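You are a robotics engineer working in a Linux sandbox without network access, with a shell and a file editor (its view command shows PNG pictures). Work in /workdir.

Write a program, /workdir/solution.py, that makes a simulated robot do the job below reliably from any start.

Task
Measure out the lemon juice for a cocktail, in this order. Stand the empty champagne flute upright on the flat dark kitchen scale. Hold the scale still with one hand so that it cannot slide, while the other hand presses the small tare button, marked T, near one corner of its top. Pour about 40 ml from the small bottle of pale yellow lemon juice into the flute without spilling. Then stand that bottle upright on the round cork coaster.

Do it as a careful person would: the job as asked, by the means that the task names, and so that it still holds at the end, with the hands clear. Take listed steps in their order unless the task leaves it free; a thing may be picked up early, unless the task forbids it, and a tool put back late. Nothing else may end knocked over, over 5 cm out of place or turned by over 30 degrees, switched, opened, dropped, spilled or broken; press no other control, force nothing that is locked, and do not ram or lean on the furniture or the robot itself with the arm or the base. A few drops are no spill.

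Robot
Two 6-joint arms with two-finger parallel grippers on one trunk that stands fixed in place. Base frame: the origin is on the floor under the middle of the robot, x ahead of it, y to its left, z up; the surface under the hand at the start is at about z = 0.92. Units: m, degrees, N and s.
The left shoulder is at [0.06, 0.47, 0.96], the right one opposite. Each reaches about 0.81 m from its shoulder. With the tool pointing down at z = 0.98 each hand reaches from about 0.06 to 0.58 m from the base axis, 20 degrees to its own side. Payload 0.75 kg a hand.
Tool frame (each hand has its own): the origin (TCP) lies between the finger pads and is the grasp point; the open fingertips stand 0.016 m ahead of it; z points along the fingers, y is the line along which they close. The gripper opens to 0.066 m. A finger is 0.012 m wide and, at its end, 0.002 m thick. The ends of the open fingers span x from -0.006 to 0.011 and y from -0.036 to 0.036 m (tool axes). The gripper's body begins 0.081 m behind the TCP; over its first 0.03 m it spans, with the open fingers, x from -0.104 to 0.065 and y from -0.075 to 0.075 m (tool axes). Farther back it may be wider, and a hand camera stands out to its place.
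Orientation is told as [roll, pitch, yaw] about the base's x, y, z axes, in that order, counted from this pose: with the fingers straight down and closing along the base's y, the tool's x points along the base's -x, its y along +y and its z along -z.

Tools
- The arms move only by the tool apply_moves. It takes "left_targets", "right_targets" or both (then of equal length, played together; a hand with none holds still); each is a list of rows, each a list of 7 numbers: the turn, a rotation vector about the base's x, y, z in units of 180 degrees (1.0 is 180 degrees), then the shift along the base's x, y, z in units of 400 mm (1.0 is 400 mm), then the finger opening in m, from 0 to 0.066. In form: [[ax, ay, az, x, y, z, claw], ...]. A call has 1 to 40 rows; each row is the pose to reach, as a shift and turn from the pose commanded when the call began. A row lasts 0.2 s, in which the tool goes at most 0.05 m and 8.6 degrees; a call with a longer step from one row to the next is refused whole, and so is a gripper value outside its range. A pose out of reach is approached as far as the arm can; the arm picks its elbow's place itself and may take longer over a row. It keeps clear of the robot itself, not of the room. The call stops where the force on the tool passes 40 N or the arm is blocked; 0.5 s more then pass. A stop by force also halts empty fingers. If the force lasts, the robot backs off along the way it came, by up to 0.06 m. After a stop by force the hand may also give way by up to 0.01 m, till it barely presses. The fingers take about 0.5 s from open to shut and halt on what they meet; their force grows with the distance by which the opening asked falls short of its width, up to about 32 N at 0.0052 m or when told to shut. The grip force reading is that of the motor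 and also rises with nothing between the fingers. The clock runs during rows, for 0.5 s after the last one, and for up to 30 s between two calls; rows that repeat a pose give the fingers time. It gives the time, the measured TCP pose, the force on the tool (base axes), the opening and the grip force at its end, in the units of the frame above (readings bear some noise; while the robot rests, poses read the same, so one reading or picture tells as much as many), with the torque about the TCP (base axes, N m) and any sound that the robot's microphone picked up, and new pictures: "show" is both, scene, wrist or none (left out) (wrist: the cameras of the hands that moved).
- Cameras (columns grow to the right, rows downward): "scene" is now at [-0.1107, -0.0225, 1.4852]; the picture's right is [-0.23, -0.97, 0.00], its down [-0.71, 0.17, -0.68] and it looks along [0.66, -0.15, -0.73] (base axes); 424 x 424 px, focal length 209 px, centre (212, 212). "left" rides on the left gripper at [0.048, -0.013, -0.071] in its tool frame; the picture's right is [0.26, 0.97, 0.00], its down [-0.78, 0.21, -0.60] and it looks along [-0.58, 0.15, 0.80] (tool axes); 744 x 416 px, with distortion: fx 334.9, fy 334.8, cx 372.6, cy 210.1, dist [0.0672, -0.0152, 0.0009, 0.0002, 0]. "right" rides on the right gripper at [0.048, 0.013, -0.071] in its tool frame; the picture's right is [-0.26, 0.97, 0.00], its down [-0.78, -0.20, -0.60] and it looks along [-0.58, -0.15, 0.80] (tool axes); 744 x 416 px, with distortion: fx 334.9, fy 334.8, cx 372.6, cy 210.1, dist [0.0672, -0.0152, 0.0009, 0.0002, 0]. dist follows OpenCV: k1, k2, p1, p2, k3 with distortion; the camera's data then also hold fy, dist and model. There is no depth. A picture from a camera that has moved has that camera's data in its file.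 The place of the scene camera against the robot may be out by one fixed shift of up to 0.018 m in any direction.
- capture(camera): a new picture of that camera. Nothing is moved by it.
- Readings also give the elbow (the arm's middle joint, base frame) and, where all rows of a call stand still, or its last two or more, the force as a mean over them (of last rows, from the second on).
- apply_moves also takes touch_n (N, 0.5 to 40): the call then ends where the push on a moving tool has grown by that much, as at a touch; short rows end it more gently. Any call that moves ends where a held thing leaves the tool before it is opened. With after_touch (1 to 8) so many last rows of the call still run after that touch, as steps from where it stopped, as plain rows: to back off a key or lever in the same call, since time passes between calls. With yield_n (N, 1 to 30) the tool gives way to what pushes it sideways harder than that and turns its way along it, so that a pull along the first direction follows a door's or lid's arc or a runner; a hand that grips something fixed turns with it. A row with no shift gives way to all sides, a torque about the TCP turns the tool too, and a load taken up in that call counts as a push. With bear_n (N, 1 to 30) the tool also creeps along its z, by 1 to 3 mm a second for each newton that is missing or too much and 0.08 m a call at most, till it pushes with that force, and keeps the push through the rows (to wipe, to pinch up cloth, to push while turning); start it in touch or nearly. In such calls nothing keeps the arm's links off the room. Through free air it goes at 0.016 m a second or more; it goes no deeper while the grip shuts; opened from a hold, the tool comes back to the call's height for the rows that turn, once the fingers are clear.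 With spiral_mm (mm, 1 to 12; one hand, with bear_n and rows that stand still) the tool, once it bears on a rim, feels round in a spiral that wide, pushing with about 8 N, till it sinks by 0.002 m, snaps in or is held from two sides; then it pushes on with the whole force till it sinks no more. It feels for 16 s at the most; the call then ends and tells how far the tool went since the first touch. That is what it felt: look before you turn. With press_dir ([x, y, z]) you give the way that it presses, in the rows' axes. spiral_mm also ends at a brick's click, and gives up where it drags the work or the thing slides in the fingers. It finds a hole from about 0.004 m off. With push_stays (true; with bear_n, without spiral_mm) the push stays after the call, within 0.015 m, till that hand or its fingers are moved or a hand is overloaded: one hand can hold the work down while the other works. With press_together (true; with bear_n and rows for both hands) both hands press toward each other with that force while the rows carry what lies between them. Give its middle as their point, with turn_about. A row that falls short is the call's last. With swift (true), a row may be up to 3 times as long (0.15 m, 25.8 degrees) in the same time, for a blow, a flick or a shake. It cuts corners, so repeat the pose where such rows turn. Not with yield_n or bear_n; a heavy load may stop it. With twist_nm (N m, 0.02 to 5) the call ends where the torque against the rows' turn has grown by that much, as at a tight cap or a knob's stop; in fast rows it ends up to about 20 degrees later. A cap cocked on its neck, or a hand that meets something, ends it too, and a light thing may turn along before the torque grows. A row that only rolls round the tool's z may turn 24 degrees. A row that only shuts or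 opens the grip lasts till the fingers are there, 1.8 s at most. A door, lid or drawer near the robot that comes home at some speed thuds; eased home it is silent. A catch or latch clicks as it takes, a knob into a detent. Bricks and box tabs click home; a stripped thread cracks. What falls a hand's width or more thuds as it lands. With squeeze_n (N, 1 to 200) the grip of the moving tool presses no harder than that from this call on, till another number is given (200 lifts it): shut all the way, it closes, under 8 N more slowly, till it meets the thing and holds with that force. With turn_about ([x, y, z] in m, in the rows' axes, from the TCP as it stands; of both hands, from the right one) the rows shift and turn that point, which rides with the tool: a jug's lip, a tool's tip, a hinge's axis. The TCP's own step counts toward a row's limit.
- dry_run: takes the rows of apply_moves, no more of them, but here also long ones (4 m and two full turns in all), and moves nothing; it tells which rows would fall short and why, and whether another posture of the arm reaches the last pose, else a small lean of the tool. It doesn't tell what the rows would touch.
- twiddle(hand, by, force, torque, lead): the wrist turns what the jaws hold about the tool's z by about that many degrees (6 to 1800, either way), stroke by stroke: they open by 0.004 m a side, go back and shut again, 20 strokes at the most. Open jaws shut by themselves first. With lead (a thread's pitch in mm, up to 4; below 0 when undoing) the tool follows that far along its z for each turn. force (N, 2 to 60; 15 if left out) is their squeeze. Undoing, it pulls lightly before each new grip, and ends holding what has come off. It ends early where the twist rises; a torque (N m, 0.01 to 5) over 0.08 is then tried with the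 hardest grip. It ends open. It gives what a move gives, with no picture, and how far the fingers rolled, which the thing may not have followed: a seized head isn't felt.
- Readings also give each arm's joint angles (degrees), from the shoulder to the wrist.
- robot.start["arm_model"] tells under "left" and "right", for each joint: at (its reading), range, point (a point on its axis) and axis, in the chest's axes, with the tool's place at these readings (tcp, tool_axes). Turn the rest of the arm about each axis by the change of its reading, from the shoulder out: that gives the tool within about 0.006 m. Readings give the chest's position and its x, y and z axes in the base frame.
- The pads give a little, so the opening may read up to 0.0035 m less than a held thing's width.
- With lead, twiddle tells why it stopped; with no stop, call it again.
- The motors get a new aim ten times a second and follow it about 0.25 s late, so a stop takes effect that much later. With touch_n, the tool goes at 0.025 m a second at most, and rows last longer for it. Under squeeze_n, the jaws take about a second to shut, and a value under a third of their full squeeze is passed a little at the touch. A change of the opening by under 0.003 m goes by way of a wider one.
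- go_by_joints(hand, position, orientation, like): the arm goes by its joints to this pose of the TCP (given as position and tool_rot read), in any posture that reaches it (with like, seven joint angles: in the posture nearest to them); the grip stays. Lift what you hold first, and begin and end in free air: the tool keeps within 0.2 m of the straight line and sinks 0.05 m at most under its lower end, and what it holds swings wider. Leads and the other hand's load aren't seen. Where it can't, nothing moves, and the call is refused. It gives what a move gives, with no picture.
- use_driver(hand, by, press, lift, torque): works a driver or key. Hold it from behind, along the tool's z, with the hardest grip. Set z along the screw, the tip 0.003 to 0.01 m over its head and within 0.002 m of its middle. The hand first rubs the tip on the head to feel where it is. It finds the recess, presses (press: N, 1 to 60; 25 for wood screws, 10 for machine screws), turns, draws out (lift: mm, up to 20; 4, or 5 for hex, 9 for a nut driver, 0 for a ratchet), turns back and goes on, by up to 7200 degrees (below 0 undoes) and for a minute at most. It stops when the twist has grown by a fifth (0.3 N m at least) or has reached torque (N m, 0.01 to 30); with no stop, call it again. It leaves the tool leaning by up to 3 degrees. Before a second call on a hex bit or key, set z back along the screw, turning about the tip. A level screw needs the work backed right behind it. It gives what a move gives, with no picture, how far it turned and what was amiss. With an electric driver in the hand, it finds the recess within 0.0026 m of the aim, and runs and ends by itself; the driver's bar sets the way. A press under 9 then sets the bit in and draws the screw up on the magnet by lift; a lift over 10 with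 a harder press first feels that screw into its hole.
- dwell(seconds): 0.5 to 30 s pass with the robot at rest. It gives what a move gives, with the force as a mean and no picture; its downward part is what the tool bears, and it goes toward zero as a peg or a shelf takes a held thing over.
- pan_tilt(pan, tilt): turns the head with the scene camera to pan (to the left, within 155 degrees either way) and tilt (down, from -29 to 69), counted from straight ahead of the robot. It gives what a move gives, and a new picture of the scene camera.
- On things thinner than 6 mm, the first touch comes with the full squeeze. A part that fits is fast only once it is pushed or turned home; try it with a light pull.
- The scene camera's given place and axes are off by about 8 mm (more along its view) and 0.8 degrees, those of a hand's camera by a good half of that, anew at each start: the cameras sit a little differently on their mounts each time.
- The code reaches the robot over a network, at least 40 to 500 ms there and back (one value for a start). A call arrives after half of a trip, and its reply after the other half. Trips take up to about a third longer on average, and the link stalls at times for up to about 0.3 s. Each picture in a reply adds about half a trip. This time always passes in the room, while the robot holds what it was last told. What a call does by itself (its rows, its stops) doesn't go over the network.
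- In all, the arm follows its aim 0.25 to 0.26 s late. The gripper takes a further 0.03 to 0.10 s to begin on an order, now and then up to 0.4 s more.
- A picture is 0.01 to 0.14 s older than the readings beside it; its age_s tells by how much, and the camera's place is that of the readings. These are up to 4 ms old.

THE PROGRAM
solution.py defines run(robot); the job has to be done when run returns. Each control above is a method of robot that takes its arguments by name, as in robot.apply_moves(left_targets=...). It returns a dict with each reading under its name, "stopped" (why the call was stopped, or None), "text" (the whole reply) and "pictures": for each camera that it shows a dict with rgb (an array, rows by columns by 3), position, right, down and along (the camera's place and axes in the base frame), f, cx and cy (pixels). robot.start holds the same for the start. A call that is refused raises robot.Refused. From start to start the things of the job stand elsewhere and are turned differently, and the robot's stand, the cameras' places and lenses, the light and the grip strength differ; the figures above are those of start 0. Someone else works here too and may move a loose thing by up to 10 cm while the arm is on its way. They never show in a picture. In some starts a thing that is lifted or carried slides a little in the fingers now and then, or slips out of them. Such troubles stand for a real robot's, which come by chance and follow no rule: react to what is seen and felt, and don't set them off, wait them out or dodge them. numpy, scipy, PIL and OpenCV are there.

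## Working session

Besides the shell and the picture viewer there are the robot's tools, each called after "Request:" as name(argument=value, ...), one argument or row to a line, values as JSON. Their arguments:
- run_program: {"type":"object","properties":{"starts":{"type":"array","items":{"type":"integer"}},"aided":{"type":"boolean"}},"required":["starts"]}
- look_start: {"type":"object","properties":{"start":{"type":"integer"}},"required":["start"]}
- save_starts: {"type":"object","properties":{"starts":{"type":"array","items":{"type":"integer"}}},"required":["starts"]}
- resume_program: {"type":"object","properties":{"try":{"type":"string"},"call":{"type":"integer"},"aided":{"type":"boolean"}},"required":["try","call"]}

Start 0 reads:
t: 0.0
left_position: [0.3007, 0.4702, 1.1582]
left_tool_rot: [-0.1, 0.3, -0.1]
left_ft_force: [0.7, 0.4, -0.2]
left_ft_torque: [0.05, 0.0, 0.0]
left_width: 0.0659
left_finger_force: 0.2
left_joint angles: [-0.1, -19.3, 0.0, 90.8, 0.1, 108.8, -0.2]
left_elbow: [0.0168, 0.4689, 1.2633]
right_position: [0.3005, -0.4701, 1.1586]
right_tool_rot: [0.1, 0.3, 0.1]
right_ft_force: [-0.5, 0.0, 0.3]
right_ft_torque: [-0.03, 0.05, 0.01]
right_width: 0.066
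right_finger_force: 0.0
right_joint angles: [0.0, -19.3, 0.0, 90.7, 0.1, 108.9, -0.2]
right_elbow: [0.017, -0.4714, 1.2649]
chest position: [0.0, -0.0001, 0.9601]
chest axes: [[1.0, 0.0, 0.0], [0.0, 1.0, 0.0], [0.0, 0.0, 1.0]]
head pan, tilt: [-13.2, 47.2]
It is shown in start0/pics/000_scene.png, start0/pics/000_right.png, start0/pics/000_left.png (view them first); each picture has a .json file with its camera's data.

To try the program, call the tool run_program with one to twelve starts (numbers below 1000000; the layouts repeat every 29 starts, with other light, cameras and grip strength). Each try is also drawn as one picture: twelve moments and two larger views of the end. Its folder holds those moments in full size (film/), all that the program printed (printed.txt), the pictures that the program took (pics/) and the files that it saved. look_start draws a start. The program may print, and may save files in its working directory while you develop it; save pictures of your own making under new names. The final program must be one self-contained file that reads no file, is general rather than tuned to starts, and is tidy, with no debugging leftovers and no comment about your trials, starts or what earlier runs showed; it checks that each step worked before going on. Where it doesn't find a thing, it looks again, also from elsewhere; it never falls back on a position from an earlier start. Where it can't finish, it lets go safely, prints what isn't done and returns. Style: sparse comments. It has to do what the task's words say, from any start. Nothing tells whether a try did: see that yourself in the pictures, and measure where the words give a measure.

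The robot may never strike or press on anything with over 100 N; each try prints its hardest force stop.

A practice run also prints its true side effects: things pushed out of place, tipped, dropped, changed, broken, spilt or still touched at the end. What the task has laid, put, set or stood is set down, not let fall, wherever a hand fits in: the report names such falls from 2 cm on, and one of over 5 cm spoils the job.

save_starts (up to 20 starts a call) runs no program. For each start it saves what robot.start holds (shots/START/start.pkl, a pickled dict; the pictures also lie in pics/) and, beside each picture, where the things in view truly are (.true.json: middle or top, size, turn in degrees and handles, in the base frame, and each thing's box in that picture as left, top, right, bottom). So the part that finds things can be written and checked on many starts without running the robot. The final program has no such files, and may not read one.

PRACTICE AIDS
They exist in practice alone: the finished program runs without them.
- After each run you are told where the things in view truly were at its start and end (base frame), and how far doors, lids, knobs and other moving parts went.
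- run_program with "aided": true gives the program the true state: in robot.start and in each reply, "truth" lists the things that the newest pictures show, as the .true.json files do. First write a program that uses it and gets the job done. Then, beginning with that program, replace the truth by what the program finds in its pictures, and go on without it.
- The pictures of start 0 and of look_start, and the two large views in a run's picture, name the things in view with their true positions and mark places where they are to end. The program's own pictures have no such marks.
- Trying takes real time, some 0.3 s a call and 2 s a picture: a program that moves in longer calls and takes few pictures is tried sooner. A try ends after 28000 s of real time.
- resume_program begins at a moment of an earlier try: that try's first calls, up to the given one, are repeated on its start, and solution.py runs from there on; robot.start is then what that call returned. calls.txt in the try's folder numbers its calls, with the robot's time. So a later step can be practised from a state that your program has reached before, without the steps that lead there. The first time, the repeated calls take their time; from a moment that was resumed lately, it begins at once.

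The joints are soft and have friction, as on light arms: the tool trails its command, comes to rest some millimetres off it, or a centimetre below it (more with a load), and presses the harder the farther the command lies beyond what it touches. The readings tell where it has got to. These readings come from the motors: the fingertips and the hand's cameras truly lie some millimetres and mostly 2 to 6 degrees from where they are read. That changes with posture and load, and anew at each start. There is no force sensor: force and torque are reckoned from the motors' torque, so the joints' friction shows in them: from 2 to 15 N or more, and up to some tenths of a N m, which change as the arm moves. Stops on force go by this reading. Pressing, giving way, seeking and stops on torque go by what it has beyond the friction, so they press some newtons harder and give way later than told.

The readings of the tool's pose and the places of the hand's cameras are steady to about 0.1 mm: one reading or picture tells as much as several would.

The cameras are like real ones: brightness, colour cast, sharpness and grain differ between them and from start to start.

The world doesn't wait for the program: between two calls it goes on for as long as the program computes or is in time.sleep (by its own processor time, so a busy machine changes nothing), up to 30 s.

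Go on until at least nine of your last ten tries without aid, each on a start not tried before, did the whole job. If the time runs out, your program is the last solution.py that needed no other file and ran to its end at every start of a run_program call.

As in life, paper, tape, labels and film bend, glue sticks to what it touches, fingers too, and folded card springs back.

```bash
cd /workdir; ls -laR . | head -50; cat start0/pics/*.json; nproc; free -g; python3 -c "import cv2, scipy, numpy; print(cv2.__version__, scipy.__version__, numpy.__version__)"; pip list 2>/dev/null
```

```text
.:
total 16
drwxr-xr-x  4 agent agent 4096 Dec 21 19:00 .
drwxr-xr-x 22 root  root  4096 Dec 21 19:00 ..
drwxr-xr-x  2 agent agent 4096 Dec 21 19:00 pics
drwxr-xr-x  3 agent agent 4096 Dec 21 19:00 start0

./pics:
total 8
drwxr-xr-x 2 agent agent 4096 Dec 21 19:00 .
drwxr-xr-x 4 agent agent 4096 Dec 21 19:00 ..

./start0:
total 12
drwxr-xr-x 3 agent agent 4096 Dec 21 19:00 .
drwxr-xr-x 4 agent agent 4096 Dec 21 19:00 ..
drwxr-xr-x 2 agent agent 4096 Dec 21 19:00 pics

./start0/pics:
total 1020
drwxr-xr-x 2 agent agent   4096 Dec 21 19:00 .
drwxr-xr-x 3 agent agent   4096 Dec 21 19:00 ..
-rw-r--r-- 1 agent agent    274 Jan  1  1970 000_left.json
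-rw-r--r-- 1 agent agent 393155 Jan  1  1970 000_left.png
-rw-r--r-- 1 agent agent    278 Jan  1  1970 000_right.json
-rw-r--r-- 1 agent agent 361834 Jan  1  1970 000_right.png
-rw-r--r-- 1 agent agent    199 Jan  1  1970 000_scene.json
-rw-r--r-- 1 agent agent 262146 Jan  1  1970 000_scene.png
{"position": [0.2528, 0.4569, 1.2303], "right": [-0.2569, 0.9664, 0.0005], "down": [0.7776, 0.2064, 0.594], "along": [0.5739, 0.153, -0.8046], "f": 334.9, "cx": 372.6, "cy": 210.1, "fy": 334.8, "dist": [0.0672, -0.0152, 0.0009, 0.0002, 0], "model": "radial", "age_s": 0.031}{"position": [0.2526, -0.4581, 1.2301], "right": [0.2522, 0.9676, 0.0012], "down": [0.7787, -0.2037, 0.5935], "along": [0.5745, -0.1487, -0.8048], "f": 334.9, "cx": 372.6, "cy": 210.1, "fy": 334.8, "dist": [0.0672, -0.0152, 0.0009, 0.0002, 0], "model": "radial", "age_s": 0.049}{"position": [-0.1107, -0.0225, 1.4852], "right": [-0.2276, -0.9737, 0.0], "down": [-0.7139, 0.1669, -0.68], "along": [0.6622, -0.1548, -0.7332], "f": 208.7, "cx": 212.0, "cy": 212.0, "age_s": 0.019}2
               total        used        free      shared  buff/cache   available
Mem:               3           0           3           0           0           3
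Swap:              0           0           0
4.12.0 1.16.1 2.3.5
```

View /workdir/start0/pics/000_scene.png

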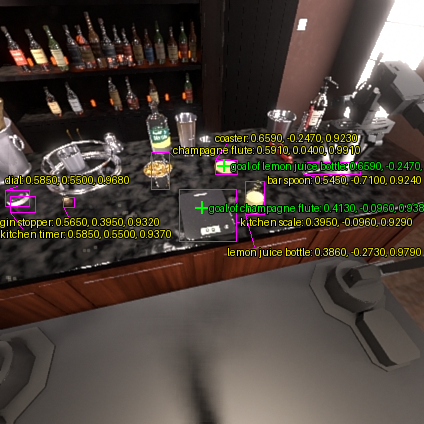

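View /workdir/start0/pics/000_right.png

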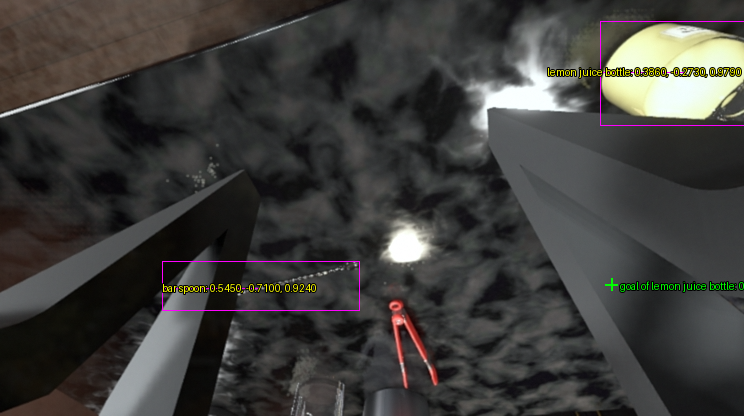

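View /workdir/start0/pics/000_left.png

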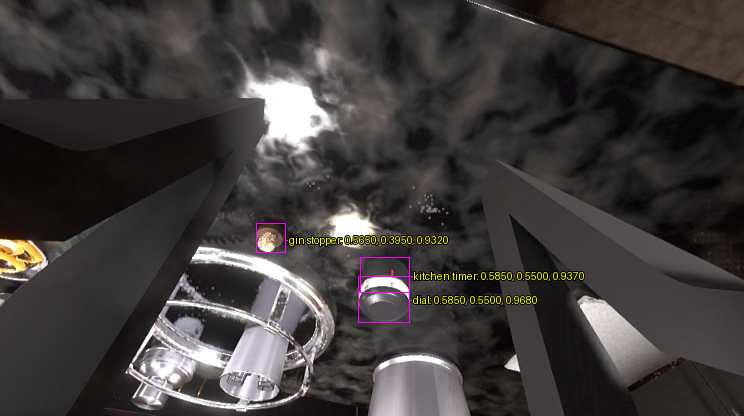

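Request:
save_starts(
  starts=[0,1,2,3,4,5,6,7,8,9,10,11,12,13,14,15,16,17,18,19],
)

```text
shots/0: start.pkl, pics/000_scene.true.json, pics/000_right.true.json, pics/000_left.true.json
shots/1: start.pkl, pics/000_scene.true.json, pics/000_right.true.json, pics/000_left.true.json
shots/2: start.pkl, pics/000_scene.true.json, pics/000_right.true.json, pics/000_left.true.json
shots/3: start.pkl, pics/000_scene.true.json, pics/000_right.true.json, pics/000_left.true.json
shots/4: start.pkl, pics/000_scene.true.json, pics/000_right.true.json, pics/000_left.true.json
shots/5: start.pkl, pics/000_scene.true.json, pics/000_right.true.json, pics/000_left.true.json
shots/6: start.pkl, pics/000_scene.true.json, pics/000_right.true.json, pics/000_left.true.json
shots/7: start.pkl, pics/000_scene.true.json, pics/000_right.true.json, pics/000_left.true.json
shots/8: start.pkl, pics/000_scene.true.json, pics/000_right.true.json, pics/000_left.true.json
shots/9: start.pkl, pics/000_scene.true.json, pics/000_right.true.json, pics/000_left.true.json
shots/10: start.pkl, pics/000_scene.true.json, pics/000_right.true.json, pics/000_left.true.json
shots/11: start.pkl, pics/000_scene.true.json, pics/000_right.true.json, pics/000_left.true.json
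shots/12: start.pkl, pics/000_scene.true.json, pics/000_right.true.json, pics/000_left.true.json
shots/13: start.pkl, pics/000_scene.true.json, pics/000_right.true.json, pics/000_left.true.json
shots/14: start.pkl, pics/000_scene.true.json, pics/000_right.true.json, pics/000_left.true.json
shots/15: start.pkl, pics/000_scene.true.json, pics/000_right.true.json, pics/000_left.true.json
shots/16: start.pkl, pics/000_scene.true.json, pics/000_right.true.json, pics/000_left.true.json
shots/17: start.pkl, pics/000_scene.true.json, pics/000_right.true.json, pics/000_left.true.json
shots/18: start.pkl, pics/000_scene.true.json, pics/000_right.true.json, pics/000_left.true.json
shots/19: start.pkl, pics/000_scene.true.json, pics/000_right.true.json, pics/000_left.true.json
```

Request:
save_starts(
  starts=[20,21,22,23,24,25,26,27,28,29,30,31,32,33,34,35,36,37,38,39],
)

```text
shots/20: start.pkl, pics/000_scene.true.json, pics/000_right.true.json, pics/000_left.true.json
shots/21: start.pkl, pics/000_scene.true.json, pics/000_right.true.json, pics/000_left.true.json
shots/22: start.pkl, pics/000_scene.true.json, pics/000_right.true.json, pics/000_left.true.json
shots/23: start.pkl, pics/000_scene.true.json, pics/000_right.true.json, pics/000_left.true.json
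shots/24: start.pkl, pics/000_scene.true.json, pics/000_right.true.json, pics/000_left.true.json
shots/25: start.pkl, pics/000_scene.true.json, pics/000_right.true.json, pics/000_left.true.json
shots/26: start.pkl, pics/000_scene.true.json, pics/000_right.true.json, pics/000_left.true.json
shots/27: start.pkl, pics/000_scene.true.json, pics/000_right.true.json, pics/000_left.true.json
shots/28: start.pkl, pics/000_scene.true.json, pics/000_right.true.json, pics/000_left.true.json
shots/29: start.pkl, pics/000_scene.true.json, pics/000_right.true.json, pics/000_left.true.json
shots/30: start.pkl, pics/000_scene.true.json, pics/000_right.true.json, pics/000_left.true.json
shots/31: start.pkl, pics/000_scene.true.json, pics/000_right.true.json, pics/000_left.true.json
shots/32: start.pkl, pics/000_scene.true.json, pics/000_right.true.json, pics/000_left.true.json
shots/33: start.pkl, pics/000_scene.true.json, pics/000_right.true.json, pics/000_left.true.json
shots/34: start.pkl, pics/000_scene.true.json, pics/000_right.true.json, pics/000_left.true.json
shots/35: start.pkl, pics/000_scene.true.json, pics/000_right.true.json, pics/000_left.true.json
shots/36: start.pkl, pics/000_scene.true.json, pics/000_right.true.json, pics/000_left.true.json
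shots/37: start.pkl, pics/000_scene.true.json, pics/000_right.true.json, pics/000_left.true.json
shots/38: start.pkl, pics/000_scene.true.json, pics/000_right.true.json, pics/000_left.true.json
shots/39: start.pkl, pics/000_scene.true.json, pics/000_right.true.json, pics/000_left.true.json
```

```bash
cd /workdir; ls shots/0 shots/0/pics; cat shots/0/pics/*.true.json; python3 -c "
import pickle
s=pickle.load(open('shots/0/start.pkl','rb'))
for k,v in s.items():
    if k!='pictures': print(k, repr(v))
for k,v in s['pictures'].items(): print(k,{a:(b if a!='rgb' else b.shape) for a,b in v.items()})
"
```

```text
shots/0:
pics
start.pkl

shots/0/pics:
000_left.json
000_left.png
000_left.true.json
000_right.json
000_right.png
000_right.true.json
000_scene.json
000_scene.png
000_scene.true.json
{"time_s": 0.0, "things": [{"name": "champagne flute", "centre": [0.591, 0.04, 0.991], "size": [0.054, 0.054, 0.143], "yaw": -37.0, "tilt": 0, "foot_top_z": [0.92, 1.063]}, {"name": "kitchen scale pan", "top": [0.413, -0.096, 0.938], "size": [0.146, 0.14], "yaw": -91.0}, {"name": "kitchen scale", "centre": [0.395, -0.096, 0.929], "size": [0.17, 0.22, 0.018], "yaw": -91.0, "tilt": 0, "foot_top_z": [0.92, 0.938]}, {"name": "lemon juice bottle", "centre": [0.386, -0.273, 0.979], "size": [0.062, 0.062, 0.118], "yaw": -110.0, "tilt": 0, "foot_top_z": [0.92, 1.038]}, {"name": "coaster", "centre": [0.659, -0.247, 0.923], "size": [0.1, 0.1, 0.006], "yaw": -121.0, "tilt": 0, "foot_top_z": [0.92, 0.926]}, {"name": "dial", "centre": [0.585, 0.55, 0.968], "moves": "turns", "axis": [0.0, 0.0, -1.0], "pivot": [0.585, 0.55, 0.959], "now": 0.0, "shut_open": [0.0, 355.0], "box": [358, 276, 409, 322]}, {"name": "gin stopper", "centre": [0.565, 0.395, 0.932], "size": [0.033, 0.033, 0.025], "yaw": -90.0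, "tilt": 180, "foot_top_z": [0.92, 0.945], "box": [256, 223, 285, 252]}, {"name": "kitchen timer", "centre": [0.585, 0.55, 0.937], "size": [0.062, 0.062, 0.034], "yaw": -90.0, "tilt": 0, "foot_top_z": [0.92, 0.954], "box": [360, 257, 409, 292]}, {"name": "bar spoon", "centre": [0.545, -0.71, 0.924], "size": [0.29, 0.024, 0.007], "yaw": -88.0, "tilt": 0, "foot_top_z": [0.92, 0.927], "handles": [[0.543, -0.667, 0.923]]}]}{"time_s": 0.0, "things": [{"name": "champagne flute", "centre": [0.591, 0.04, 0.991], "size": [0.054, 0.054, 0.143], "yaw": -37.0, "tilt": 0, "foot_top_z": [0.92, 1.063]}, {"name": "kitchen scale pan", "top": [0.413, -0.096, 0.938], "size": [0.146, 0.14], "yaw": -91.0}, {"name": "kitchen scale", "centre": [0.395, -0.096, 0.929], "size": [0.17, 0.22, 0.018], "yaw": -91.0, "tilt": 0, "foot_top_z": [0.92, 0.938]}, {"name": "lemon juice bottle", "centre": [0.386, -0.273, 0.979], "size": [0.062, 0.062, 0.118], "yaw": -110.0, "tilt": 0, "foot_top_z": [0.92, 1.038], "box": [600, 21, 766, 125]}, {"name": "coaster", "centre": [0.659, -0.247, 0.923], "size": [0.1, 0.1, 0.006], "yaw": -121.0, "tilt": 0, "foot_top_z": [0.92, 0.926]}, {"name": "dial", "centre": [0.585, 0.55, 0.968], "moves": "turns", "axis": [0.0, 0.0, -1.0], "pivot": [0.585, 0.55, 0.959], "now": 0.0, "shut_open": [0.0, 355.0]}, {"name": "gin stopper", "centre": [0.565, 0.395, 0.932], "size": [0.033, 0.033, 0.025], "yaw": -90.0, "tilt": 180, "foot_top_z": [0.92, 0.945]}, {"name": "kitchen timer", "centre": [0.585, 0.55, 0.937], "size": [0.062, 0.062, 0.034], "yaw": -90.0, "tilt": 0, "foot_top_z": [0.92, 0.954]}, {"name": "bar spoon", "centre": [0.545, -0.71, 0.924], "size": [0.29, 0.024, 0.007], "yaw": -88.0, "tilt": 0, "foot_top_z": [0.92, 0.927], "handles": [[0.543, -0.667, 0.923]], "box": [162, 261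, 359, 310]}]}{"time_s": 0.0, "things": [{"name": "champagne flute", "centre": [0.591, 0.04, 0.991], "size": [0.054, 0.054, 0.143], "yaw": -37.0, "tilt": 0, "foot_top_z": [0.92, 1.063], "box": [151, 152, 169, 189]}, {"name": "kitchen scale pan", "top": [0.413, -0.096, 0.938], "size": [0.146, 0.14], "yaw": -91.0}, {"name": "kitchen scale", "centre": [0.395, -0.096, 0.929], "size": [0.17, 0.22, 0.018], "yaw": -91.0, "tilt": 0, "foot_top_z": [0.92, 0.938], "box": [179, 189, 236, 241]}, {"name": "lemon juice bottle", "centre": [0.386, -0.273, 0.979], "size": [0.062, 0.062, 0.118], "yaw": -110.0, "tilt": 0, "foot_top_z": [0.92, 1.038], "box": [245, 181, 264, 214]}, {"name": "coaster", "centre": [0.659, -0.247, 0.923], "size": [0.1, 0.1, 0.006], "yaw": -121.0, "tilt": 0, "foot_top_z": [0.92, 0.926], "box": [215, 160, 237, 174]}, {"name": "dial", "centre": [0.585, 0.55, 0.968], "moves": "turns", "axis": [0.0, 0.0, -1.0], "pivot": [0.585, 0.55, 0.959], "now": 0.0, "shut_open": [0.0, 355.0], "box": [5, 190, 29, 206]}, {"name": "gin stopper", "centre": [0.565, 0.395, 0.932], "size": [0.033, 0.033, 0.025], "yaw": -90.0, "tilt": 180, "foot_top_z": [0.92, 0.945], "box": [63, 197, 74, 207]}, {"name": "kitchen timer", "centre": [0.585, 0.55, 0.937], "size": [0.062, 0.062, 0.034], "yaw": -90.0, "tilt": 0, "foot_top_z": [0.92, 0.954], "box": [10, 196, 35, 212]}, {"name": "bar spoon", "centre": [0.545, -0.71, 0.924], "size": [0.29, 0.024, 0.007], "yaw": -88.0, "tilt": 0, "foot_top_z": [0.92, 0.927], "handles": [[0.543, -0.667, 0.923]], "box": [303, 162, 360, 174]}]}stopped None
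text 't: 0.0\nleft_position: [0.3007, 0.4702, 1.1582]\nleft_tool_rot: [-0.1, 0.3, -0.1]\nleft_ft_force: [0.7, 0.4, -0.2]\nleft_ft_torque: [0.05, 0.0, 0.0]\nleft_width: 0.0659\nleft_finger_force: 0.2\nleft_joint angles: [-0.1, -19.3, 0.0, 90.8, 0.1, 108.8, -0.2]\nleft_elbow: [0.0168, 0.4689, 1.2633]\nright_position: [0.3005, -0.4701, 1.1586]\nright_tool_rot: [0.1, 0.3, 0.1]\nright_ft_force: [-0.5, 0.0, 0.3]\nright_ft_torque: [-0.03, 0.05, 0.01]\nright_width: 0.066\nright_finger_force: 0.0\nright_joint angles: [0.0, -19.3, 0.0, 90.7, 0.1, 108.9, -0.2]\nright_elbow: [0.017, -0.4714, 1.2649]\nchest position: [0.0, -0.0001, 0.9601]\nchest axes: [[1.0, 0.0, 0.0], [0.0, 1.0, 0.0], [0.0, 0.0, 1.0]]\nhead pan, tilt: [-13.2, 47.2]'
t 0.0
left_position [0.3007, 0.4702, 1.1582]
left_tool_rot [-0.1, 0.3, -0.1]
left_ft_force [0.7, 0.4, -0.2]
left_ft_torque [0.05, 0.0, 0.0]
left_width 0.0659
left_finger_force 0.2
left_joint angles [-0.1, -19.3, 0.0, 90.8, 0.1, 108.8, -0.2]
left_elbow [0.0168, 0.4689, 1.2633]
right_position [0.3005, -0.4701, 1.1586]
right_tool_rot [0.1, 0.3, 0.1]
right_ft_force [-0.5, 0.0, 0.3]
right_ft_torque [-0.03, 0.05, 0.01]
right_width 0.066
right_finger_force 0.0
right_joint angles [0.0, -19.3, 0.0, 90.7, 0.1, 108.9, -0.2]
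right_elbow [0.017, -0.4714, 1.2649]
chest position [0.0, -0.0001, 0.9601]
chest axes [[1.0, 0.0, 0.0], [0.0, 1.0, 0.0], [0.0, 0.0, 1.0]]
head pan, tilt [-13.2, 47.2]
arm_model {'left': {'at': [-0.09, -19.26, 0.0, 90.76, 0.09, 108.84, -0.15], 'range': [[-175.0, 175.0], [-104.0, 70.0], [0.0, 0.0], [2.0, 178.0], [-175.0, 175.0], [-105.0, 126.0], [-175.0, 175.0]], 'point': [[0.06, 0.47, -0.048], [0.06, 0.47, 0.0], [0.06, 0.47, 0.0], [0.0173, 0.4699, 0.3029], [0.2069, 0.4702, 0.3663], [0.3018, 0.4704, 0.3981], [0.3011, 0.4702, 0.2933]], 'axis': [[0.0, 0.0, -1.0], [-0.0015, 1.0, 0.0], [0.0, 0.0, 0.0], [-0.0015, 1.0, 0.0], [-0.9483, -0.0015, -0.3173], [-0.001, 1.0, -0.0015], [0.006, 0.0016, 1.0]], 'slides': [False, False, False, False, False, False, False], 'tcp': [0.3006, 0.4701, 0.1983], 'tool_axes': [[-1.0, 0.0009, 0.0052], [0.0009, 1.0, -0.0016], [-0.0052, -0.0016, -1.0]]}, 'right': {'at': [-0.03, -19.29, 0.0, 90.73, 0.07, 108.91, -0.18], 'range': [[-175.0, 175.0], [-104.0, 70.0], [0.0, 0.0], [2.0, 178.0], [-175.0, 175.0], [-105.0, 126.0], [-175.0, 175.0]], 'point': [[0.06, -0.47, -0.0481], [0.06, -0.47, 0.0], [0.06, -0.47, 0.0], [0.0171, -0.47, 0.3028], [0.2067, -0.4701, 0.3665], [0.3015, -0.4701, 0.3983], [0.3009, -0.47, 0.2936]], 'axis': [[0.0, 0.0, 1.0], [0.0006, 1.0, 0.0], [0.0, 0.0, 0.0], [0.0006, 1.0, 0.0], [0.948, -0.0006, 0.3183], [0.0002, 1.0, 0.0011], [-0.006, 0.0011, -1.0]], 'slides': [False, False, False, False, False, False, False], 'tcp': [0.3004, -0.4699, 0.1986], 'tool_axes': [[-1.0, -0.0022, 0.0052], [-0.0021, 1.0, 0.0011], [-0.0052, 0.0011, -1.0]]}}
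scene {'position': array([-0.1107, -0.0225,  1.4852]), 'right': array([-0.2276, -0.9737,  0.    ]), 'down': array([-0.7139,  0.1669, -0.68  ]), 'along': array([ 0.6622, -0.1548, -0.7332]), 'f': 208.7, 'cx': 212.0, 'cy': 212.0, 'age_s': 0.019, 'rgb': (424, 424, 3)}
right {'position': array([ 0.2526, -0.4581,  1.2301]), 'right': array([0.2522, 0.9676, 0.0012]), 'down': array([ 0.7787, -0.2037,  0.5935]), 'along': array([ 0.5745, -0.1487, -0.8048]), 'f': 334.9, 'cx': 372.6, 'cy': 210.1, 'fy': 334.8, 'dist': array([ 0.0672, -0.0152,  0.0009,  0.0002,  0.    ]), 'model': 'radial', 'age_s': 0.049, 'rgb': (416, 744, 3)}
left {'position': array([0.2528, 0.4569, 1.2303]), 'right': array([-2.569e-01,  9.664e-01,  5.000e-04]), 'down': array([0.7776, 0.2064, 0.594 ]), 'along': array([ 0.5739,  0.153 , -0.8046]), 'f': 334.9, 'cx': 372.6, 'cy': 210.1, 'fy': 334.8, 'dist': array([ 0.0672, -0.0152,  0.0009,  0.0002,  0.    ]), 'model': 'radial', 'age_s': 0.031, 'rgb': (416, 744, 3)}
```

```bash
cd /workdir; cat > tab.py <<'E'
import json,pickle,sys
for s in range(40):
    t=json.load(open(f'shots/{s}/pics/000_scene.true.json'))['things']
    st=pickle.load(open(f'shots/{s}/start.pkl','rb'))
    d={x['name']:x for x in t}
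    o=f"{s:2d} "
    for n in ['champagne flute','kitchen scale','lemon juice bottle','coaster']:
        x=d.get(n)
        if x: o+=f"| {n[:5]} {x['centre'][0]:.3f},{x['centre'][1]:+.3f} {x['size']} y{x['yaw']:.0f} z{x['foot_top_z'][0]} "
        else: o+=f'| {n} none '
    print(o)
    print('      ',d['kitchen scale pan'] if 'kitchen scale pan' in d else None, st['head pan, tilt'], st['left_position'], st['right_position'], [(k,v['centre'][:2]) for k,v in d.items() if k not in ['champagne flute','kitchen scale','lemon juice bottle','coaster','kitchen scale pan','dial']])
E
python3 tab.py
```

```text
 0 | champ 0.591,+0.040 [0.054, 0.054, 0.143] y-37 z0.92 | kitch 0.395,-0.096 [0.17, 0.22, 0.018] y-91 z0.92 | lemon 0.386,-0.273 [0.062, 0.062, 0.118] y-110 z0.92 | coast 0.659,-0.247 [0.1, 0.1, 0.006] y-121 z0.92 
       {'name': 'kitchen scale pan', 'top': [0.413, -0.096, 0.938], 'size': [0.146, 0.14], 'yaw': -91.0} [-13.2, 47.2] [0.3007, 0.4702, 1.1582] [0.3005, -0.4701, 1.1586] [('gin stopper', [0.565, 0.395]), ('kitchen timer', [0.585, 0.55]), ('bar spoon', [0.545, -0.71])]
 1 | champ 0.536,+0.156 [0.054, 0.054, 0.143] y126 z0.92 | kitch 0.428,-0.040 [0.17, 0.22, 0.018] y-65 z0.92 | lemon 0.392,-0.354 [0.062, 0.062, 0.118] y-79 z0.92 | coast 0.609,-0.240 [0.1, 0.1, 0.006] y77 z0.92 
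       {'name': 'kitchen scale pan', 'top': [0.444, -0.033, 0.938], 'size': [0.146, 0.14], 'yaw': -65.0} [-13.4, 45.4] [0.3002, 0.4699, 1.1582] [0.3006, -0.4702, 1.1582] [('gin stopper', [0.565, 0.395]), ('kitchen timer', [0.585, 0.55]), ('bar spoon', [0.545, -0.71])]
 2 | champ 0.636,+0.281 [0.054, 0.054, 0.143] y-35 z0.92 | kitch 0.550,+0.127 [0.17, 0.22, 0.018] y-90 z0.92 | lemon 0.505,-0.067 [0.062, 0.062, 0.118] y40 z0.92 | coast 0.674,-0.047 [0.1, 0.1, 0.006] y-175 z0.92 
       {'name': 'kitchen scale pan', 'top': [0.568, 0.127, 0.938], 'size': [0.146, 0.14], 'yaw': -90.0} [10.9, 41.4] [0.3007, 0.4703, 1.1583] [0.3005, -0.4703, 1.1579] [('bar spoon', [0.595, -0.56]), ('gin stopper', [0.615, 0.545])]
 3 | champ 0.583,+0.271 [0.054, 0.054, 0.143] y88 z0.92 | kitch 0.529,+0.010 [0.17, 0.22, 0.018] y-105 z0.92 | lemon 0.496,-0.315 [0.062, 0.062, 0.118] y-142 z0.92 | coast 0.674,-0.214 [0.1, 0.1, 0.006] y123 z0.92 
       {'name': 'kitchen scale pan', 'top': [0.546, 0.005, 0.938], 'size': [0.146, 0.14], 'yaw': -105.0} [-2.9, 48.0] [0.3002, 0.4698, 1.1581] [0.3001, -0.4696, 1.158] [('gin stopper', [0.615, 0.445]), ('kitchen timer', [0.635, 0.6]), ('bar spoon', [0.595, -0.66])]
 4 | champ 0.524,+0.321 [0.054, 0.054, 0.143] y58 z0.92 | kitch 0.466,+0.031 [0.17, 0.22, 0.018] y-73 z0.92 | lemon 0.406,-0.281 [0.062, 0.062, 0.118] y-30 z0.92 | coast 0.561,-0.250 [0.1, 0.1, 0.006] y-133 z0.92 
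       {'name': 'kitchen scale pan', 'top': [0.483, 0.036, 0.938], 'size': [0.146, 0.14], 'yaw': -73.0} [0.1, 38.0] [0.3003, 0.4706, 1.158] [0.3006, -0.4698, 1.1586] [('gin stopper', [0.565, 0.495]), ('bar spoon', [0.545, -0.61]), ('kitchen timer', [0.585, 0.65])]
 5 | champ 0.529,+0.224 [0.054, 0.054, 0.143] y-99 z0.92 | kitch 0.434,+0.016 [0.17, 0.22, 0.018] y-44 z0.92 | lemon 0.463,-0.187 [0.062, 0.062, 0.118] y-11 z0.92 | coast 0.586,-0.269 [0.1, 0.1, 0.006] y113 z0.92 
       {'name': 'kitchen scale pan', 'top': [0.446, 0.029, 0.938], 'size': [0.146, 0.14], 'yaw': -44.0} [-5.8, 35.7] [0.3004, 0.4697, 1.1586] [0.3006, -0.4706, 1.1581] [('gin stopper', [0.565, 0.495]), ('bar spoon', [0.545, -0.61]), ('kitchen timer', [0.585, 0.65])]
 6 | champ 0.491,+0.260 [0.054, 0.054, 0.143] y-90 z0.92 | kitch 0.440,+0.113 [0.17, 0.22, 0.018] y-88 z0.92 | lemon 0.455,-0.230 [0.062, 0.062, 0.118] y2 z0.92 | coast 0.634,+0.014 [0.1, 0.1, 0.006] y-4 z0.92 
       {'name': 'kitchen scale pan', 'top': [0.458, 0.114, 0.938], 'size': [0.146, 0.14], 'yaw': -88.0} [5.6, 47.8] [0.3005, 0.4703, 1.1577] [0.3005, -0.4695, 1.1584] [('bar spoon', [0.595, -0.56]), ('gin stopper', [0.615, 0.545])]
 7 | champ 0.660,+0.198 [0.054, 0.054, 0.143] y-48 z0.92 | kitch 0.459,+0.066 [0.17, 0.22, 0.018] y-57 z0.92 | lemon 0.367,-0.231 [0.062, 0.062, 0.118] y166 z0.92 | coast 0.573,-0.278 [0.1, 0.1, 0.006] y45 z0.92 
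       {'name': 'kitchen scale pan', 'top': [0.474, 0.076, 0.938], 'size': [0.146, 0.14], 'yaw': -57.0} [-4.2, 35.8] [0.3001, 0.4701, 1.1585] [0.3004, -0.4698, 1.1586] [('gin stopper', [0.615, 0.495]), ('bar spoon', [0.595, -0.61]), ('kitchen timer', [0.635, 0.65])]
 8 | champ 0.573,+0.254 [0.054, 0.054, 0.143] y68 z0.92 | kitch 0.428,+0.039 [0.17, 0.22, 0.018] y-66 z0.92 | lemon 0.351,-0.231 [0.062, 0.062, 0.118] y75 z0.92 | coast 0.735,-0.184 [0.1, 0.1, 0.006] y-133 z0.92 
       {'name': 'kitchen scale pan', 'top': [0.444, 0.046, 0.938], 'size': [0.146, 0.14], 'yaw': -66.0} [-7.2, 43.7] [0.3004, 0.4709, 1.1584] [0.3006, -0.4705, 1.1581] [('gin stopper', [0.565, 0.495]), ('bar spoon', [0.545, -0.61]), ('kitchen timer', [0.585, 0.65])]
 9 | champ 0.586,+0.327 [0.054, 0.054, 0.143] y142 z0.92 | kitch 0.454,+0.112 [0.17, 0.22, 0.018] y-88 z0.92 | lemon 0.482,-0.152 [0.062, 0.062, 0.118] y118 z0.92 | coast 0.651,-0.017 [0.1, 0.1, 0.006] y-40 z0.92 
       {'name': 'kitchen scale pan', 'top': [0.472, 0.113, 0.938], 'size': [0.146, 0.14], 'yaw': -88.0} [5.5, 37.4] [0.3, 0.4698, 1.158] [0.3007, -0.47, 1.1587] [('bar spoon', [0.595, -0.51]), ('gin stopper', [0.615, 0.595])]
10 | champ 0.593,+0.256 [0.054, 0.054, 0.143] y-135 z0.92 | kitch 0.394,+0.174 [0.17, 0.22, 0.018] y-95 z0.92 | lemon 0.480,-0.171 [0.062, 0.062, 0.118] y116 z0.92 | coast 0.631,+0.035 [0.1, 0.1, 0.006] y19 z0.92 
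       {'name': 'kitchen scale pan', 'top': [0.412, 0.172, 0.938], 'size': [0.146, 0.14], 'yaw': -95.0} [1.5, 39.8] [0.3002, 0.4704, 1.1582] [0.3007, -0.4701, 1.158] [('bar spoon', [0.545, -0.51]), ('gin stopper', [0.565, 0.595])]
11 | champ 0.648,+0.137 [0.054, 0.054, 0.143] y51 z0.92 | kitch 0.498,-0.054 [0.17, 0.22, 0.018] y-104 z0.92 | lemon 0.469,-0.358 [0.062, 0.062, 0.118] y-159 z0.92 | coast 0.693,-0.105 [0.1, 0.1, 0.006] y-174 z0.92 
       {'name': 'kitchen scale pan', 'top': [0.515, -0.058, 0.938], 'size': [0.146, 0.14], 'yaw': -104.0} [-9.8, 47.1] [0.3003, 0.4699, 1.1583] [0.3003, -0.4701, 1.1582] [('gin stopper', [0.665, 0.395])]
12 | champ 0.638,+0.266 [0.054, 0.054, 0.143] y-5 z0.92 | kitch 0.501,+0.050 [0.17, 0.22, 0.018] y-90 z0.92 | lemon 0.439,-0.093 [0.062, 0.062, 0.118] y24 z0.92 | coast 0.654,-0.210 [0.1, 0.1, 0.006] y138 z0.92 
       {'name': 'kitchen scale pan', 'top': [0.519, 0.05, 0.938], 'size': [0.146, 0.14], 'yaw': -90.0} [1.8, 35.5] [0.3006, 0.4699, 1.1583] [0.3002, -0.4699, 1.1587] [('gin stopper', [0.665, 0.495])]
13 | champ 0.533,+0.181 [0.054, 0.054, 0.143] y-54 z0.92 | kitch 0.443,-0.092 [0.17, 0.22, 0.018] y-81 z0.92 | lemon 0.457,-0.365 [0.062, 0.062, 0.118] y-118 z0.92 | coast 0.653,-0.265 [0.1, 0.1, 0.006] y-176 z0.92 
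       {'name': 'kitchen scale pan', 'top': [0.461, -0.089, 0.938], 'size': [0.146, 0.14], 'yaw': -81.0} [-8.6, 35.1] [0.3006, 0.4701, 1.1581] [0.3003, -0.4699, 1.1588] [('gin stopper', [0.565, 0.395]), ('kitchen timer', [0.585, 0.55]), ('bar spoon', [0.545, -0.71])]
14 | champ 0.659,+0.152 [0.054, 0.054, 0.143] y178 z0.92 | kitch 0.500,+0.003 [0.17, 0.22, 0.018] y-90 z0.92 | lemon 0.450,-0.252 [0.062, 0.062, 0.118] y179 z0.92 | coast 0.577,-0.207 [0.1, 0.1, 0.006] y-14 z0.92 
       {'name': 'kitchen scale pan', 'top': [0.518, 0.003, 0.938], 'size': [0.146, 0.14], 'yaw': -90.0} [0.5, 33.0] [0.3005, 0.4699, 1.1579] [0.3003, -0.4696, 1.1585] [('gin stopper', [0.565, 0.495]), ('bar spoon', [0.545, -0.61]), ('kitchen timer', [0.585, 0.65])]
15 | champ 0.540,+0.204 [0.054, 0.054, 0.143] y89 z0.92 | kitch 0.435,-0.050 [0.17, 0.22, 0.018] y-90 z0.92 | lemon 0.438,-0.262 [0.062, 0.062, 0.118] y-26 z0.92 | coast 0.578,-0.225 [0.1, 0.1, 0.006] y-68 z0.92 
       {'name': 'kitchen scale pan', 'top': [0.453, -0.05, 0.938], 'size': [0.146, 0.14], 'yaw': -90.0} [-9.3, 45.9] [0.3003, 0.4696, 1.1576] [0.3007, -0.4698, 1.1579] [('gin stopper', [0.565, 0.395]), ('kitchen timer', [0.585, 0.55]), ('bar spoon', [0.545, -0.71])]
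16 | champ 0.674,+0.224 [0.054, 0.054, 0.143] y167 z0.92 | kitch 0.500,+0.008 [0.17, 0.22, 0.018] y-90 z0.92 | lemon 0.457,-0.257 [0.062, 0.062, 0.118] y-13 z0.92 | coast 0.640,-0.219 [0.1, 0.1, 0.006] y90 z0.92 
       {'name': 'kitchen scale pan', 'top': [0.518, 0.008, 0.938], 'size': [0.146, 0.14], 'yaw': -90.0} [-0.3, 33.7] [0.3004, 0.4703, 1.158] [0.3004, -0.4706, 1.1585] [('gin stopper', [0.565, 0.495]), ('bar spoon', [0.545, -0.61]), ('kitchen timer', [0.585, 0.65])]
17 | champ 0.624,+0.388 [0.054, 0.054, 0.143] y-164 z0.92 | kitch 0.496,+0.150 [0.17, 0.22, 0.018] y-90 z0.92 | lemon 0.449,-0.127 [0.062, 0.062, 0.118] y29 z0.92 | coast 0.643,-0.035 [0.1, 0.1, 0.006] y157 z0.92 
       {'name': 'kitchen scale pan', 'top': [0.514, 0.15, 0.938], 'size': [0.146, 0.14], 'yaw': -90.0} [10.6, 35.9] [0.3005, 0.4703, 1.158] [0.3006, -0.4697, 1.1582] [('bar spoon', [0.645, -0.51]), ('gin stopper', [0.665, 0.595])]
18 | champ 0.544,+0.279 [0.054, 0.054, 0.143] y90 z0.92 | kitch 0.403,+0.039 [0.17, 0.22, 0.018] y-103 z0.92 | lemon 0.386,-0.286 [0.062, 0.062, 0.118] y-158 z0.92 | coast 0.615,-0.163 [0.1, 0.1, 0.006] y-94 z0.92 
       {'name': 'kitchen scale pan', 'top': [0.421, 0.035, 0.938], 'size': [0.146, 0.14], 'yaw': -103.0} [-0.9, 34.5] [0.3007, 0.4704, 1.1583] [0.3007, -0.4699, 1.158] [('gin stopper', [0.565, 0.495]), ('bar spoon', [0.545, -0.61]), ('kitchen timer', [0.585, 0.65])]
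19 | champ 0.630,+0.142 [0.054, 0.054, 0.143] y154 z0.92 | kitch 0.380,-0.062 [0.17, 0.22, 0.018] y-49 z0.92 | lemon 0.507,-0.383 [0.062, 0.062, 0.118] y-166 z0.92 | coast 0.657,-0.368 [0.1, 0.1, 0.006] y13 z0.92 
       {'name': 'kitchen scale pan', 'top': [0.394, -0.05, 0.938], 'size': [0.146, 0.14], 'yaw': -49.0} [-13.2, 39.3] [0.3002, 0.4702, 1.1578] [0.3003, -0.4703, 1.1583] [('gin stopper', [0.565, 0.395]), ('kitchen timer', [0.585, 0.55]), ('bar spoon', [0.545, -0.71])]
20 | champ 0.568,+0.223 [0.054, 0.054, 0.143] y31 z0.92 | kitch 0.386,+0.059 [0.17, 0.22, 0.018] y-96 z0.92 | lemon 0.324,-0.136 [0.062, 0.062, 0.118] y-136 z0.92 | coast 0.612,-0.085 [0.1, 0.1, 0.006] y-69 z0.92 
       {'name': 'kitchen scale pan', 'top': [0.404, 0.057, 0.938], 'size': [0.146, 0.14], 'yaw': -96.0} [9.9, 47.3] [0.3004, 0.4697, 1.1577] [0.3003, -0.4701, 1.1587] [('gin stopper', [0.565, 0.495]), ('bar spoon', [0.545, -0.61]), ('kitchen timer', [0.585, 0.65])]
21 | champ 0.542,+0.343 [0.054, 0.054, 0.143] y-173 z0.92 | kitch 0.438,+0.071 [0.17, 0.22, 0.018] y-92 z0.92 | lemon 0.394,-0.272 [0.062, 0.062, 0.118] y-69 z0.92 | coast 0.532,-0.180 [0.1, 0.1, 0.006] y76 z0.92 
       {'name': 'kitchen scale pan', 'top': [0.456, 0.07, 0.938], 'size': [0.146, 0.14], 'yaw': -92.0} [0.9, 39.0] [0.3004, 0.4705, 1.158] [0.3006, -0.4703, 1.1582] [('gin stopper', [0.565, 0.495]), ('bar spoon', [0.545, -0.61]), ('kitchen timer', [0.585, 0.65])]
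22 | champ 0.562,+0.151 [0.054, 0.054, 0.143] y-158 z0.92 | kitch 0.481,-0.030 [0.17, 0.22, 0.018] y-97 z0.92 | lemon 0.414,-0.191 [0.062, 0.062, 0.118] y171 z0.92 | coast 0.550,-0.361 [0.1, 0.1, 0.006] y-160 z0.92 
       {'name': 'kitchen scale pan', 'top': [0.499, -0.032, 0.938], 'size': [0.146, 0.14], 'yaw': -97.0} [-7.0, 42.5] [0.3006, 0.47, 1.158] [0.3007, -0.47, 1.1578] [('gin stopper', [0.565, 0.395]), ('kitchen timer', [0.585, 0.55]), ('bar spoon', [0.545, -0.71])]
23 | champ 0.583,+0.269 [0.054, 0.054, 0.143] y-66 z0.92 | kitch 0.436,+0.067 [0.17, 0.22, 0.018] y-93 z0.92 | lemon 0.371,-0.211 [0.062, 0.062, 0.118] y12 z0.92 | coast 0.645,-0.117 [0.1, 0.1, 0.006] y131 z0.92 
       {'name': 'kitchen scale pan', 'top': [0.454, 0.066, 0.938], 'size': [0.146, 0.14], 'yaw': -93.0} [-1.7, 39.8] [0.3004, 0.4703, 1.1577] [0.3005, -0.4701, 1.1587] [('gin stopper', [0.615, 0.545]), ('bar spoon', [0.595, -0.56])]
24 | champ 0.537,+0.208 [0.054, 0.054, 0.143] y-36 z0.92 | kitch 0.406,-0.050 [0.17, 0.22, 0.018] y-90 z0.92 | lemon 0.321,-0.352 [0.062, 0.062, 0.118] y-82 z0.92 | coast 0.613,-0.169 [0.1, 0.1, 0.006] y79 z0.92 
       {'name': 'kitchen scale pan', 'top': [0.424, -0.05, 0.938], 'size': [0.146, 0.14], 'yaw': -90.0} [-8.1, 44.6] [0.3004, 0.4699, 1.1577] [0.3005, -0.4705, 1.1584] [('gin stopper', [0.565, 0.395]), ('kitchen timer', [0.585, 0.55]), ('bar spoon', [0.545, -0.71])]
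25 | champ 0.602,+0.374 [0.054, 0.054, 0.143] y-98 z0.92 | kitch 0.441,+0.088 [0.17, 0.22, 0.018] y-83 z0.92 | lemon 0.385,-0.146 [0.062, 0.062, 0.118] y-141 z0.92 | coast 0.684,-0.162 [0.1, 0.1, 0.006] y33 z0.92 
       {'name': 'kitchen scale pan', 'top': [0.459, 0.09, 0.938], 'size': [0.146, 0.14], 'yaw': -83.0} [9.1, 36.8] [0.3005, 0.4701, 1.1585] [0.3009, -0.4699, 1.1583] [('bar spoon', [0.595, -0.56]), ('gin stopper', [0.615, 0.545])]
26 | champ 0.597,+0.242 [0.054, 0.054, 0.143] y170 z0.92 | kitch 0.409,+0.014 [0.17, 0.22, 0.018] y-62 z0.92 | lemon 0.348,-0.271 [0.062, 0.062, 0.118] y-34 z0.92 | coast 0.691,-0.286 [0.1, 0.1, 0.006] y24 z0.92 
       {'name': 'kitchen scale pan', 'top': [0.425, 0.023, 0.938], 'size': [0.146, 0.14], 'yaw': -62.0} [-5.4, 36.4] [0.3007, 0.4695, 1.1584] [0.3008, -0.47, 1.1582] [('gin stopper', [0.565, 0.495]), ('bar spoon', [0.545, -0.61]), ('kitchen timer', [0.585, 0.65])]
27 | champ 0.655,+0.216 [0.054, 0.054, 0.143] y-173 z0.92 | kitch 0.462,-0.039 [0.17, 0.22, 0.018] y-112 z0.92 | lemon 0.494,-0.253 [0.062, 0.062, 0.118] y100 z0.92 | coast 0.743,-0.212 [0.1, 0.1, 0.006] y9 z0.92 
       {'name': 'kitchen scale pan', 'top': [0.479, -0.046, 0.938], 'size': [0.146, 0.14], 'yaw': -112.0} [-4.5, 45.8] [0.3001, 0.4699, 1.1583] [0.3003, -0.4699, 1.1578] [('gin stopper', [0.615, 0.445]), ('kitchen timer', [0.635, 0.6]), ('bar spoon', [0.595, -0.66])]
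28 | champ 0.578,+0.214 [0.054, 0.054, 0.143] y97 z0.92 | kitch 0.397,+0.068 [0.17, 0.22, 0.018] y-81 z0.92 | lemon 0.328,-0.236 [0.062, 0.062, 0.118] y-174 z0.92 | coast 0.635,-0.183 [0.1, 0.1, 0.006] y-56 z0.92 
       {'name': 'kitchen scale pan', 'top': [0.415, 0.071, 0.938], 'size': [0.146, 0.14], 'yaw': -81.0} [-1.7, 47.0] [0.3001, 0.4698, 1.1583] [0.3004, -0.47, 1.1586] [('gin stopper', [0.565, 0.495]), ('bar spoon', [0.545, -0.61]), ('kitchen timer', [0.585, 0.65])]
29 | champ 0.591,+0.040 [0.054, 0.054, 0.143] y-37 z0.92 | kitch 0.395,-0.096 [0.17, 0.22, 0.018] y-91 z0.92 | lemon 0.386,-0.273 [0.062, 0.062, 0.118] y-110 z0.92 | coast 0.659,-0.247 [0.1, 0.1, 0.006] y-121 z0.92 
       {'name': 'kitchen scale pan', 'top': [0.413, -0.096, 0.938], 'size': [0.146, 0.14], 'yaw': -91.0} [-13.0, 41.1] [0.3008, 0.4699, 1.1584] [0.3005, -0.4698, 1.1587] [('gin stopper', [0.565, 0.395]), ('kitchen timer', [0.585, 0.55]), ('bar spoon', [0.545, -0.71])]
30 | champ 0.536,+0.156 [0.054, 0.054, 0.143] y126 z0.92 | kitch 0.428,-0.040 [0.17, 0.22, 0.018] y-65 z0.92 | lemon 0.392,-0.354 [0.062, 0.062, 0.118] y-79 z0.92 | coast 0.609,-0.240 [0.1, 0.1, 0.006] y77 z0.92 
       {'name': 'kitchen scale pan', 'top': [0.444, -0.033, 0.938], 'size': [0.146, 0.14], 'yaw': -65.0} [-7.4, 35.7] [0.3, 0.47, 1.158] [0.3005, -0.47, 1.1582] [('gin stopper', [0.565, 0.395]), ('kitchen timer', [0.585, 0.55]), ('bar spoon', [0.545, -0.71])]
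31 | champ 0.636,+0.281 [0.054, 0.054, 0.143] y-35 z0.92 | kitch 0.550,+0.127 [0.17, 0.22, 0.018] y-90 z0.92 | lemon 0.505,-0.067 [0.062, 0.062, 0.118] y40 z0.92 | coast 0.674,-0.047 [0.1, 0.1, 0.006] y-175 z0.92 
       {'name': 'kitchen scale pan', 'top': [0.568, 0.127, 0.938], 'size': [0.146, 0.14], 'yaw': -90.0} [12.9, 43.7] [0.3005, 0.47, 1.1583] [0.3003, -0.4704, 1.1578] [('bar spoon', [0.595, -0.56]), ('gin stopper', [0.615, 0.545])]
32 | champ 0.583,+0.271 [0.054, 0.054, 0.143] y88 z0.92 | kitch 0.529,+0.010 [0.17, 0.22, 0.018] y-105 z0.92 | lemon 0.496,-0.315 [0.062, 0.062, 0.118] y-142 z0.92 | coast 0.674,-0.214 [0.1, 0.1, 0.006] y123 z0.92 
       {'name': 'kitchen scale pan', 'top': [0.546, 0.005, 0.938], 'size': [0.146, 0.14], 'yaw': -105.0} [-3.8, 48.2] [0.3002, 0.47, 1.1581] [0.3002, -0.4695, 1.1582] [('gin stopper', [0.615, 0.445]), ('kitchen timer', [0.635, 0.6]), ('bar spoon', [0.595, -0.66])]
33 | champ 0.524,+0.321 [0.054, 0.054, 0.143] y58 z0.92 | kitch 0.466,+0.031 [0.17, 0.22, 0.018] y-73 z0.92 | lemon 0.406,-0.281 [0.062, 0.062, 0.118] y-30 z0.92 | coast 0.561,-0.250 [0.1, 0.1, 0.006] y-133 z0.92 
       {'name': 'kitchen scale pan', 'top': [0.483, 0.036, 0.938], 'size': [0.146, 0.14], 'yaw': -73.0} [0.3, 41.2] [0.3004, 0.4705, 1.158] [0.3005, -0.4697, 1.1586] [('gin stopper', [0.565, 0.495]), ('bar spoon', [0.545, -0.61]), ('kitchen timer', [0.585, 0.65])]
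34 | champ 0.529,+0.224 [0.054, 0.054, 0.143] y-99 z0.92 | kitch 0.434,+0.016 [0.17, 0.22, 0.018] y-44 z0.92 | lemon 0.463,-0.187 [0.062, 0.062, 0.118] y-11 z0.92 | coast 0.586,-0.269 [0.1, 0.1, 0.006] y113 z0.92 
       {'name': 'kitchen scale pan', 'top': [0.446, 0.029, 0.938], 'size': [0.146, 0.14], 'yaw': -44.0} [0.0, 43.7] [0.3002, 0.4698, 1.1586] [0.3006, -0.4704, 1.1581] [('gin stopper', [0.565, 0.495]), ('bar spoon', [0.545, -0.61]), ('kitchen timer', [0.585, 0.65])]
35 | champ 0.491,+0.260 [0.054, 0.054, 0.143] y-90 z0.92 | kitch 0.440,+0.113 [0.17, 0.22, 0.018] y-88 z0.92 | lemon 0.455,-0.230 [0.062, 0.062, 0.118] y2 z0.92 | coast 0.634,+0.014 [0.1, 0.1, 0.006] y-4 z0.92 
       {'name': 'kitchen scale pan', 'top': [0.458, 0.114, 0.938], 'size': [0.146, 0.14], 'yaw': -88.0} [-1.0, 41.7] [0.3004, 0.4702, 1.1576] [0.3003, -0.4694, 1.1582] [('bar spoon', [0.595, -0.56]), ('gin stopper', [0.615, 0.545])]
36 | champ 0.660,+0.198 [0.054, 0.054, 0.143] y-48 z0.92 | kitch 0.459,+0.066 [0.17, 0.22, 0.018] y-57 z0.92 | lemon 0.367,-0.231 [0.062, 0.062, 0.118] y166 z0.92 | coast 0.573,-0.278 [0.1, 0.1, 0.006] y45 z0.92 
       {'name': 'kitchen scale pan', 'top': [0.474, 0.076, 0.938], 'size': [0.146, 0.14], 'yaw': -57.0} [-0.8, 36.5] [0.3002, 0.4699, 1.1586] [0.3005, -0.4698, 1.1587] [('gin stopper', [0.615, 0.495]), ('bar spoon', [0.595, -0.61]), ('kitchen timer', [0.635, 0.65])]
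37 | champ 0.573,+0.254 [0.054, 0.054, 0.143] y68 z0.92 | kitch 0.428,+0.039 [0.17, 0.22, 0.018] y-66 z0.92 | lemon 0.351,-0.231 [0.062, 0.062, 0.118] y75 z0.92 | coast 0.735,-0.184 [0.1, 0.1, 0.006] y-133 z0.92 
       {'name': 'kitchen scale pan', 'top': [0.444, 0.046, 0.938], 'size': [0.146, 0.14], 'yaw': -66.0} [-1.4, 46.3] [0.3004, 0.4706, 1.1582] [0.3008, -0.4703, 1.1582] [('gin stopper', [0.565, 0.495]), ('bar spoon', [0.545, -0.61]), ('kitchen timer', [0.585, 0.65])]
38 | champ 0.586,+0.327 [0.054, 0.054, 0.143] y142 z0.92 | kitch 0.454,+0.112 [0.17, 0.22, 0.018] y-88 z0.92 | lemon 0.482,-0.152 [0.062, 0.062, 0.118] y118 z0.92 | coast 0.651,-0.017 [0.1, 0.1, 0.006] y-40 z0.92 
       {'name': 'kitchen scale pan', 'top': [0.472, 0.113, 0.938], 'size': [0.146, 0.14], 'yaw': -88.0} [5.9, 42.9] [0.3002, 0.4701, 1.1581] [0.3008, -0.47, 1.1584] [('bar spoon', [0.595, -0.51]), ('gin stopper', [0.615, 0.595])]
39 | champ 0.593,+0.256 [0.054, 0.054, 0.143] y-135 z0.92 | kitch 0.394,+0.174 [0.17, 0.22, 0.018] y-95 z0.92 | lemon 0.480,-0.171 [0.062, 0.062, 0.118] y116 z0.92 | coast 0.631,+0.035 [0.1, 0.1, 0.006] y19 z0.92 
       {'name': 'kitchen scale pan', 'top': [0.412, 0.172, 0.938], 'size': [0.146, 0.14], 'yaw': -95.0} [7.6, 34.1] [0.3001, 0.4702, 1.1583] [0.3006, -0.4699, 1.1579] [('bar spoon', [0.545, -0.51]), ('gin stopper', [0.565, 0.595])]
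```

```bash
cd /workdir; mkdir -p v; cat > mont.py <<'E'
import pickle,cv2,numpy as np,sys
def mont(ims,cols):
    while len(ims)%cols: ims.append(np.zeros_like(ims[0]))
    return np.vstack([np.hstack(ims[i:i+cols]) for i in range(0,len(ims),cols)])
if __name__=='__main__':
  for k in range(4):
    ims=[]
    for s in range(k*9,k*9+9):
        st=pickle.load(open(f'shots/{s}/start.pkl','rb'))
        im=st['pictures']['scene']['rgb'][60:290,:,::-1].copy()
        im=cv2.resize(im,None,fx=1.5,fy=1.5,interpolation=cv2.INTER_CUBIC)
        cv2.putText(im,str(s),(5,20),0,0.7,(0,255,255),2)
        ims.append(im)
    cv2.imwrite(f'v/m{k}.png',mont(ims,3))
E
python3 mont.py
```

```text
(no output)
```

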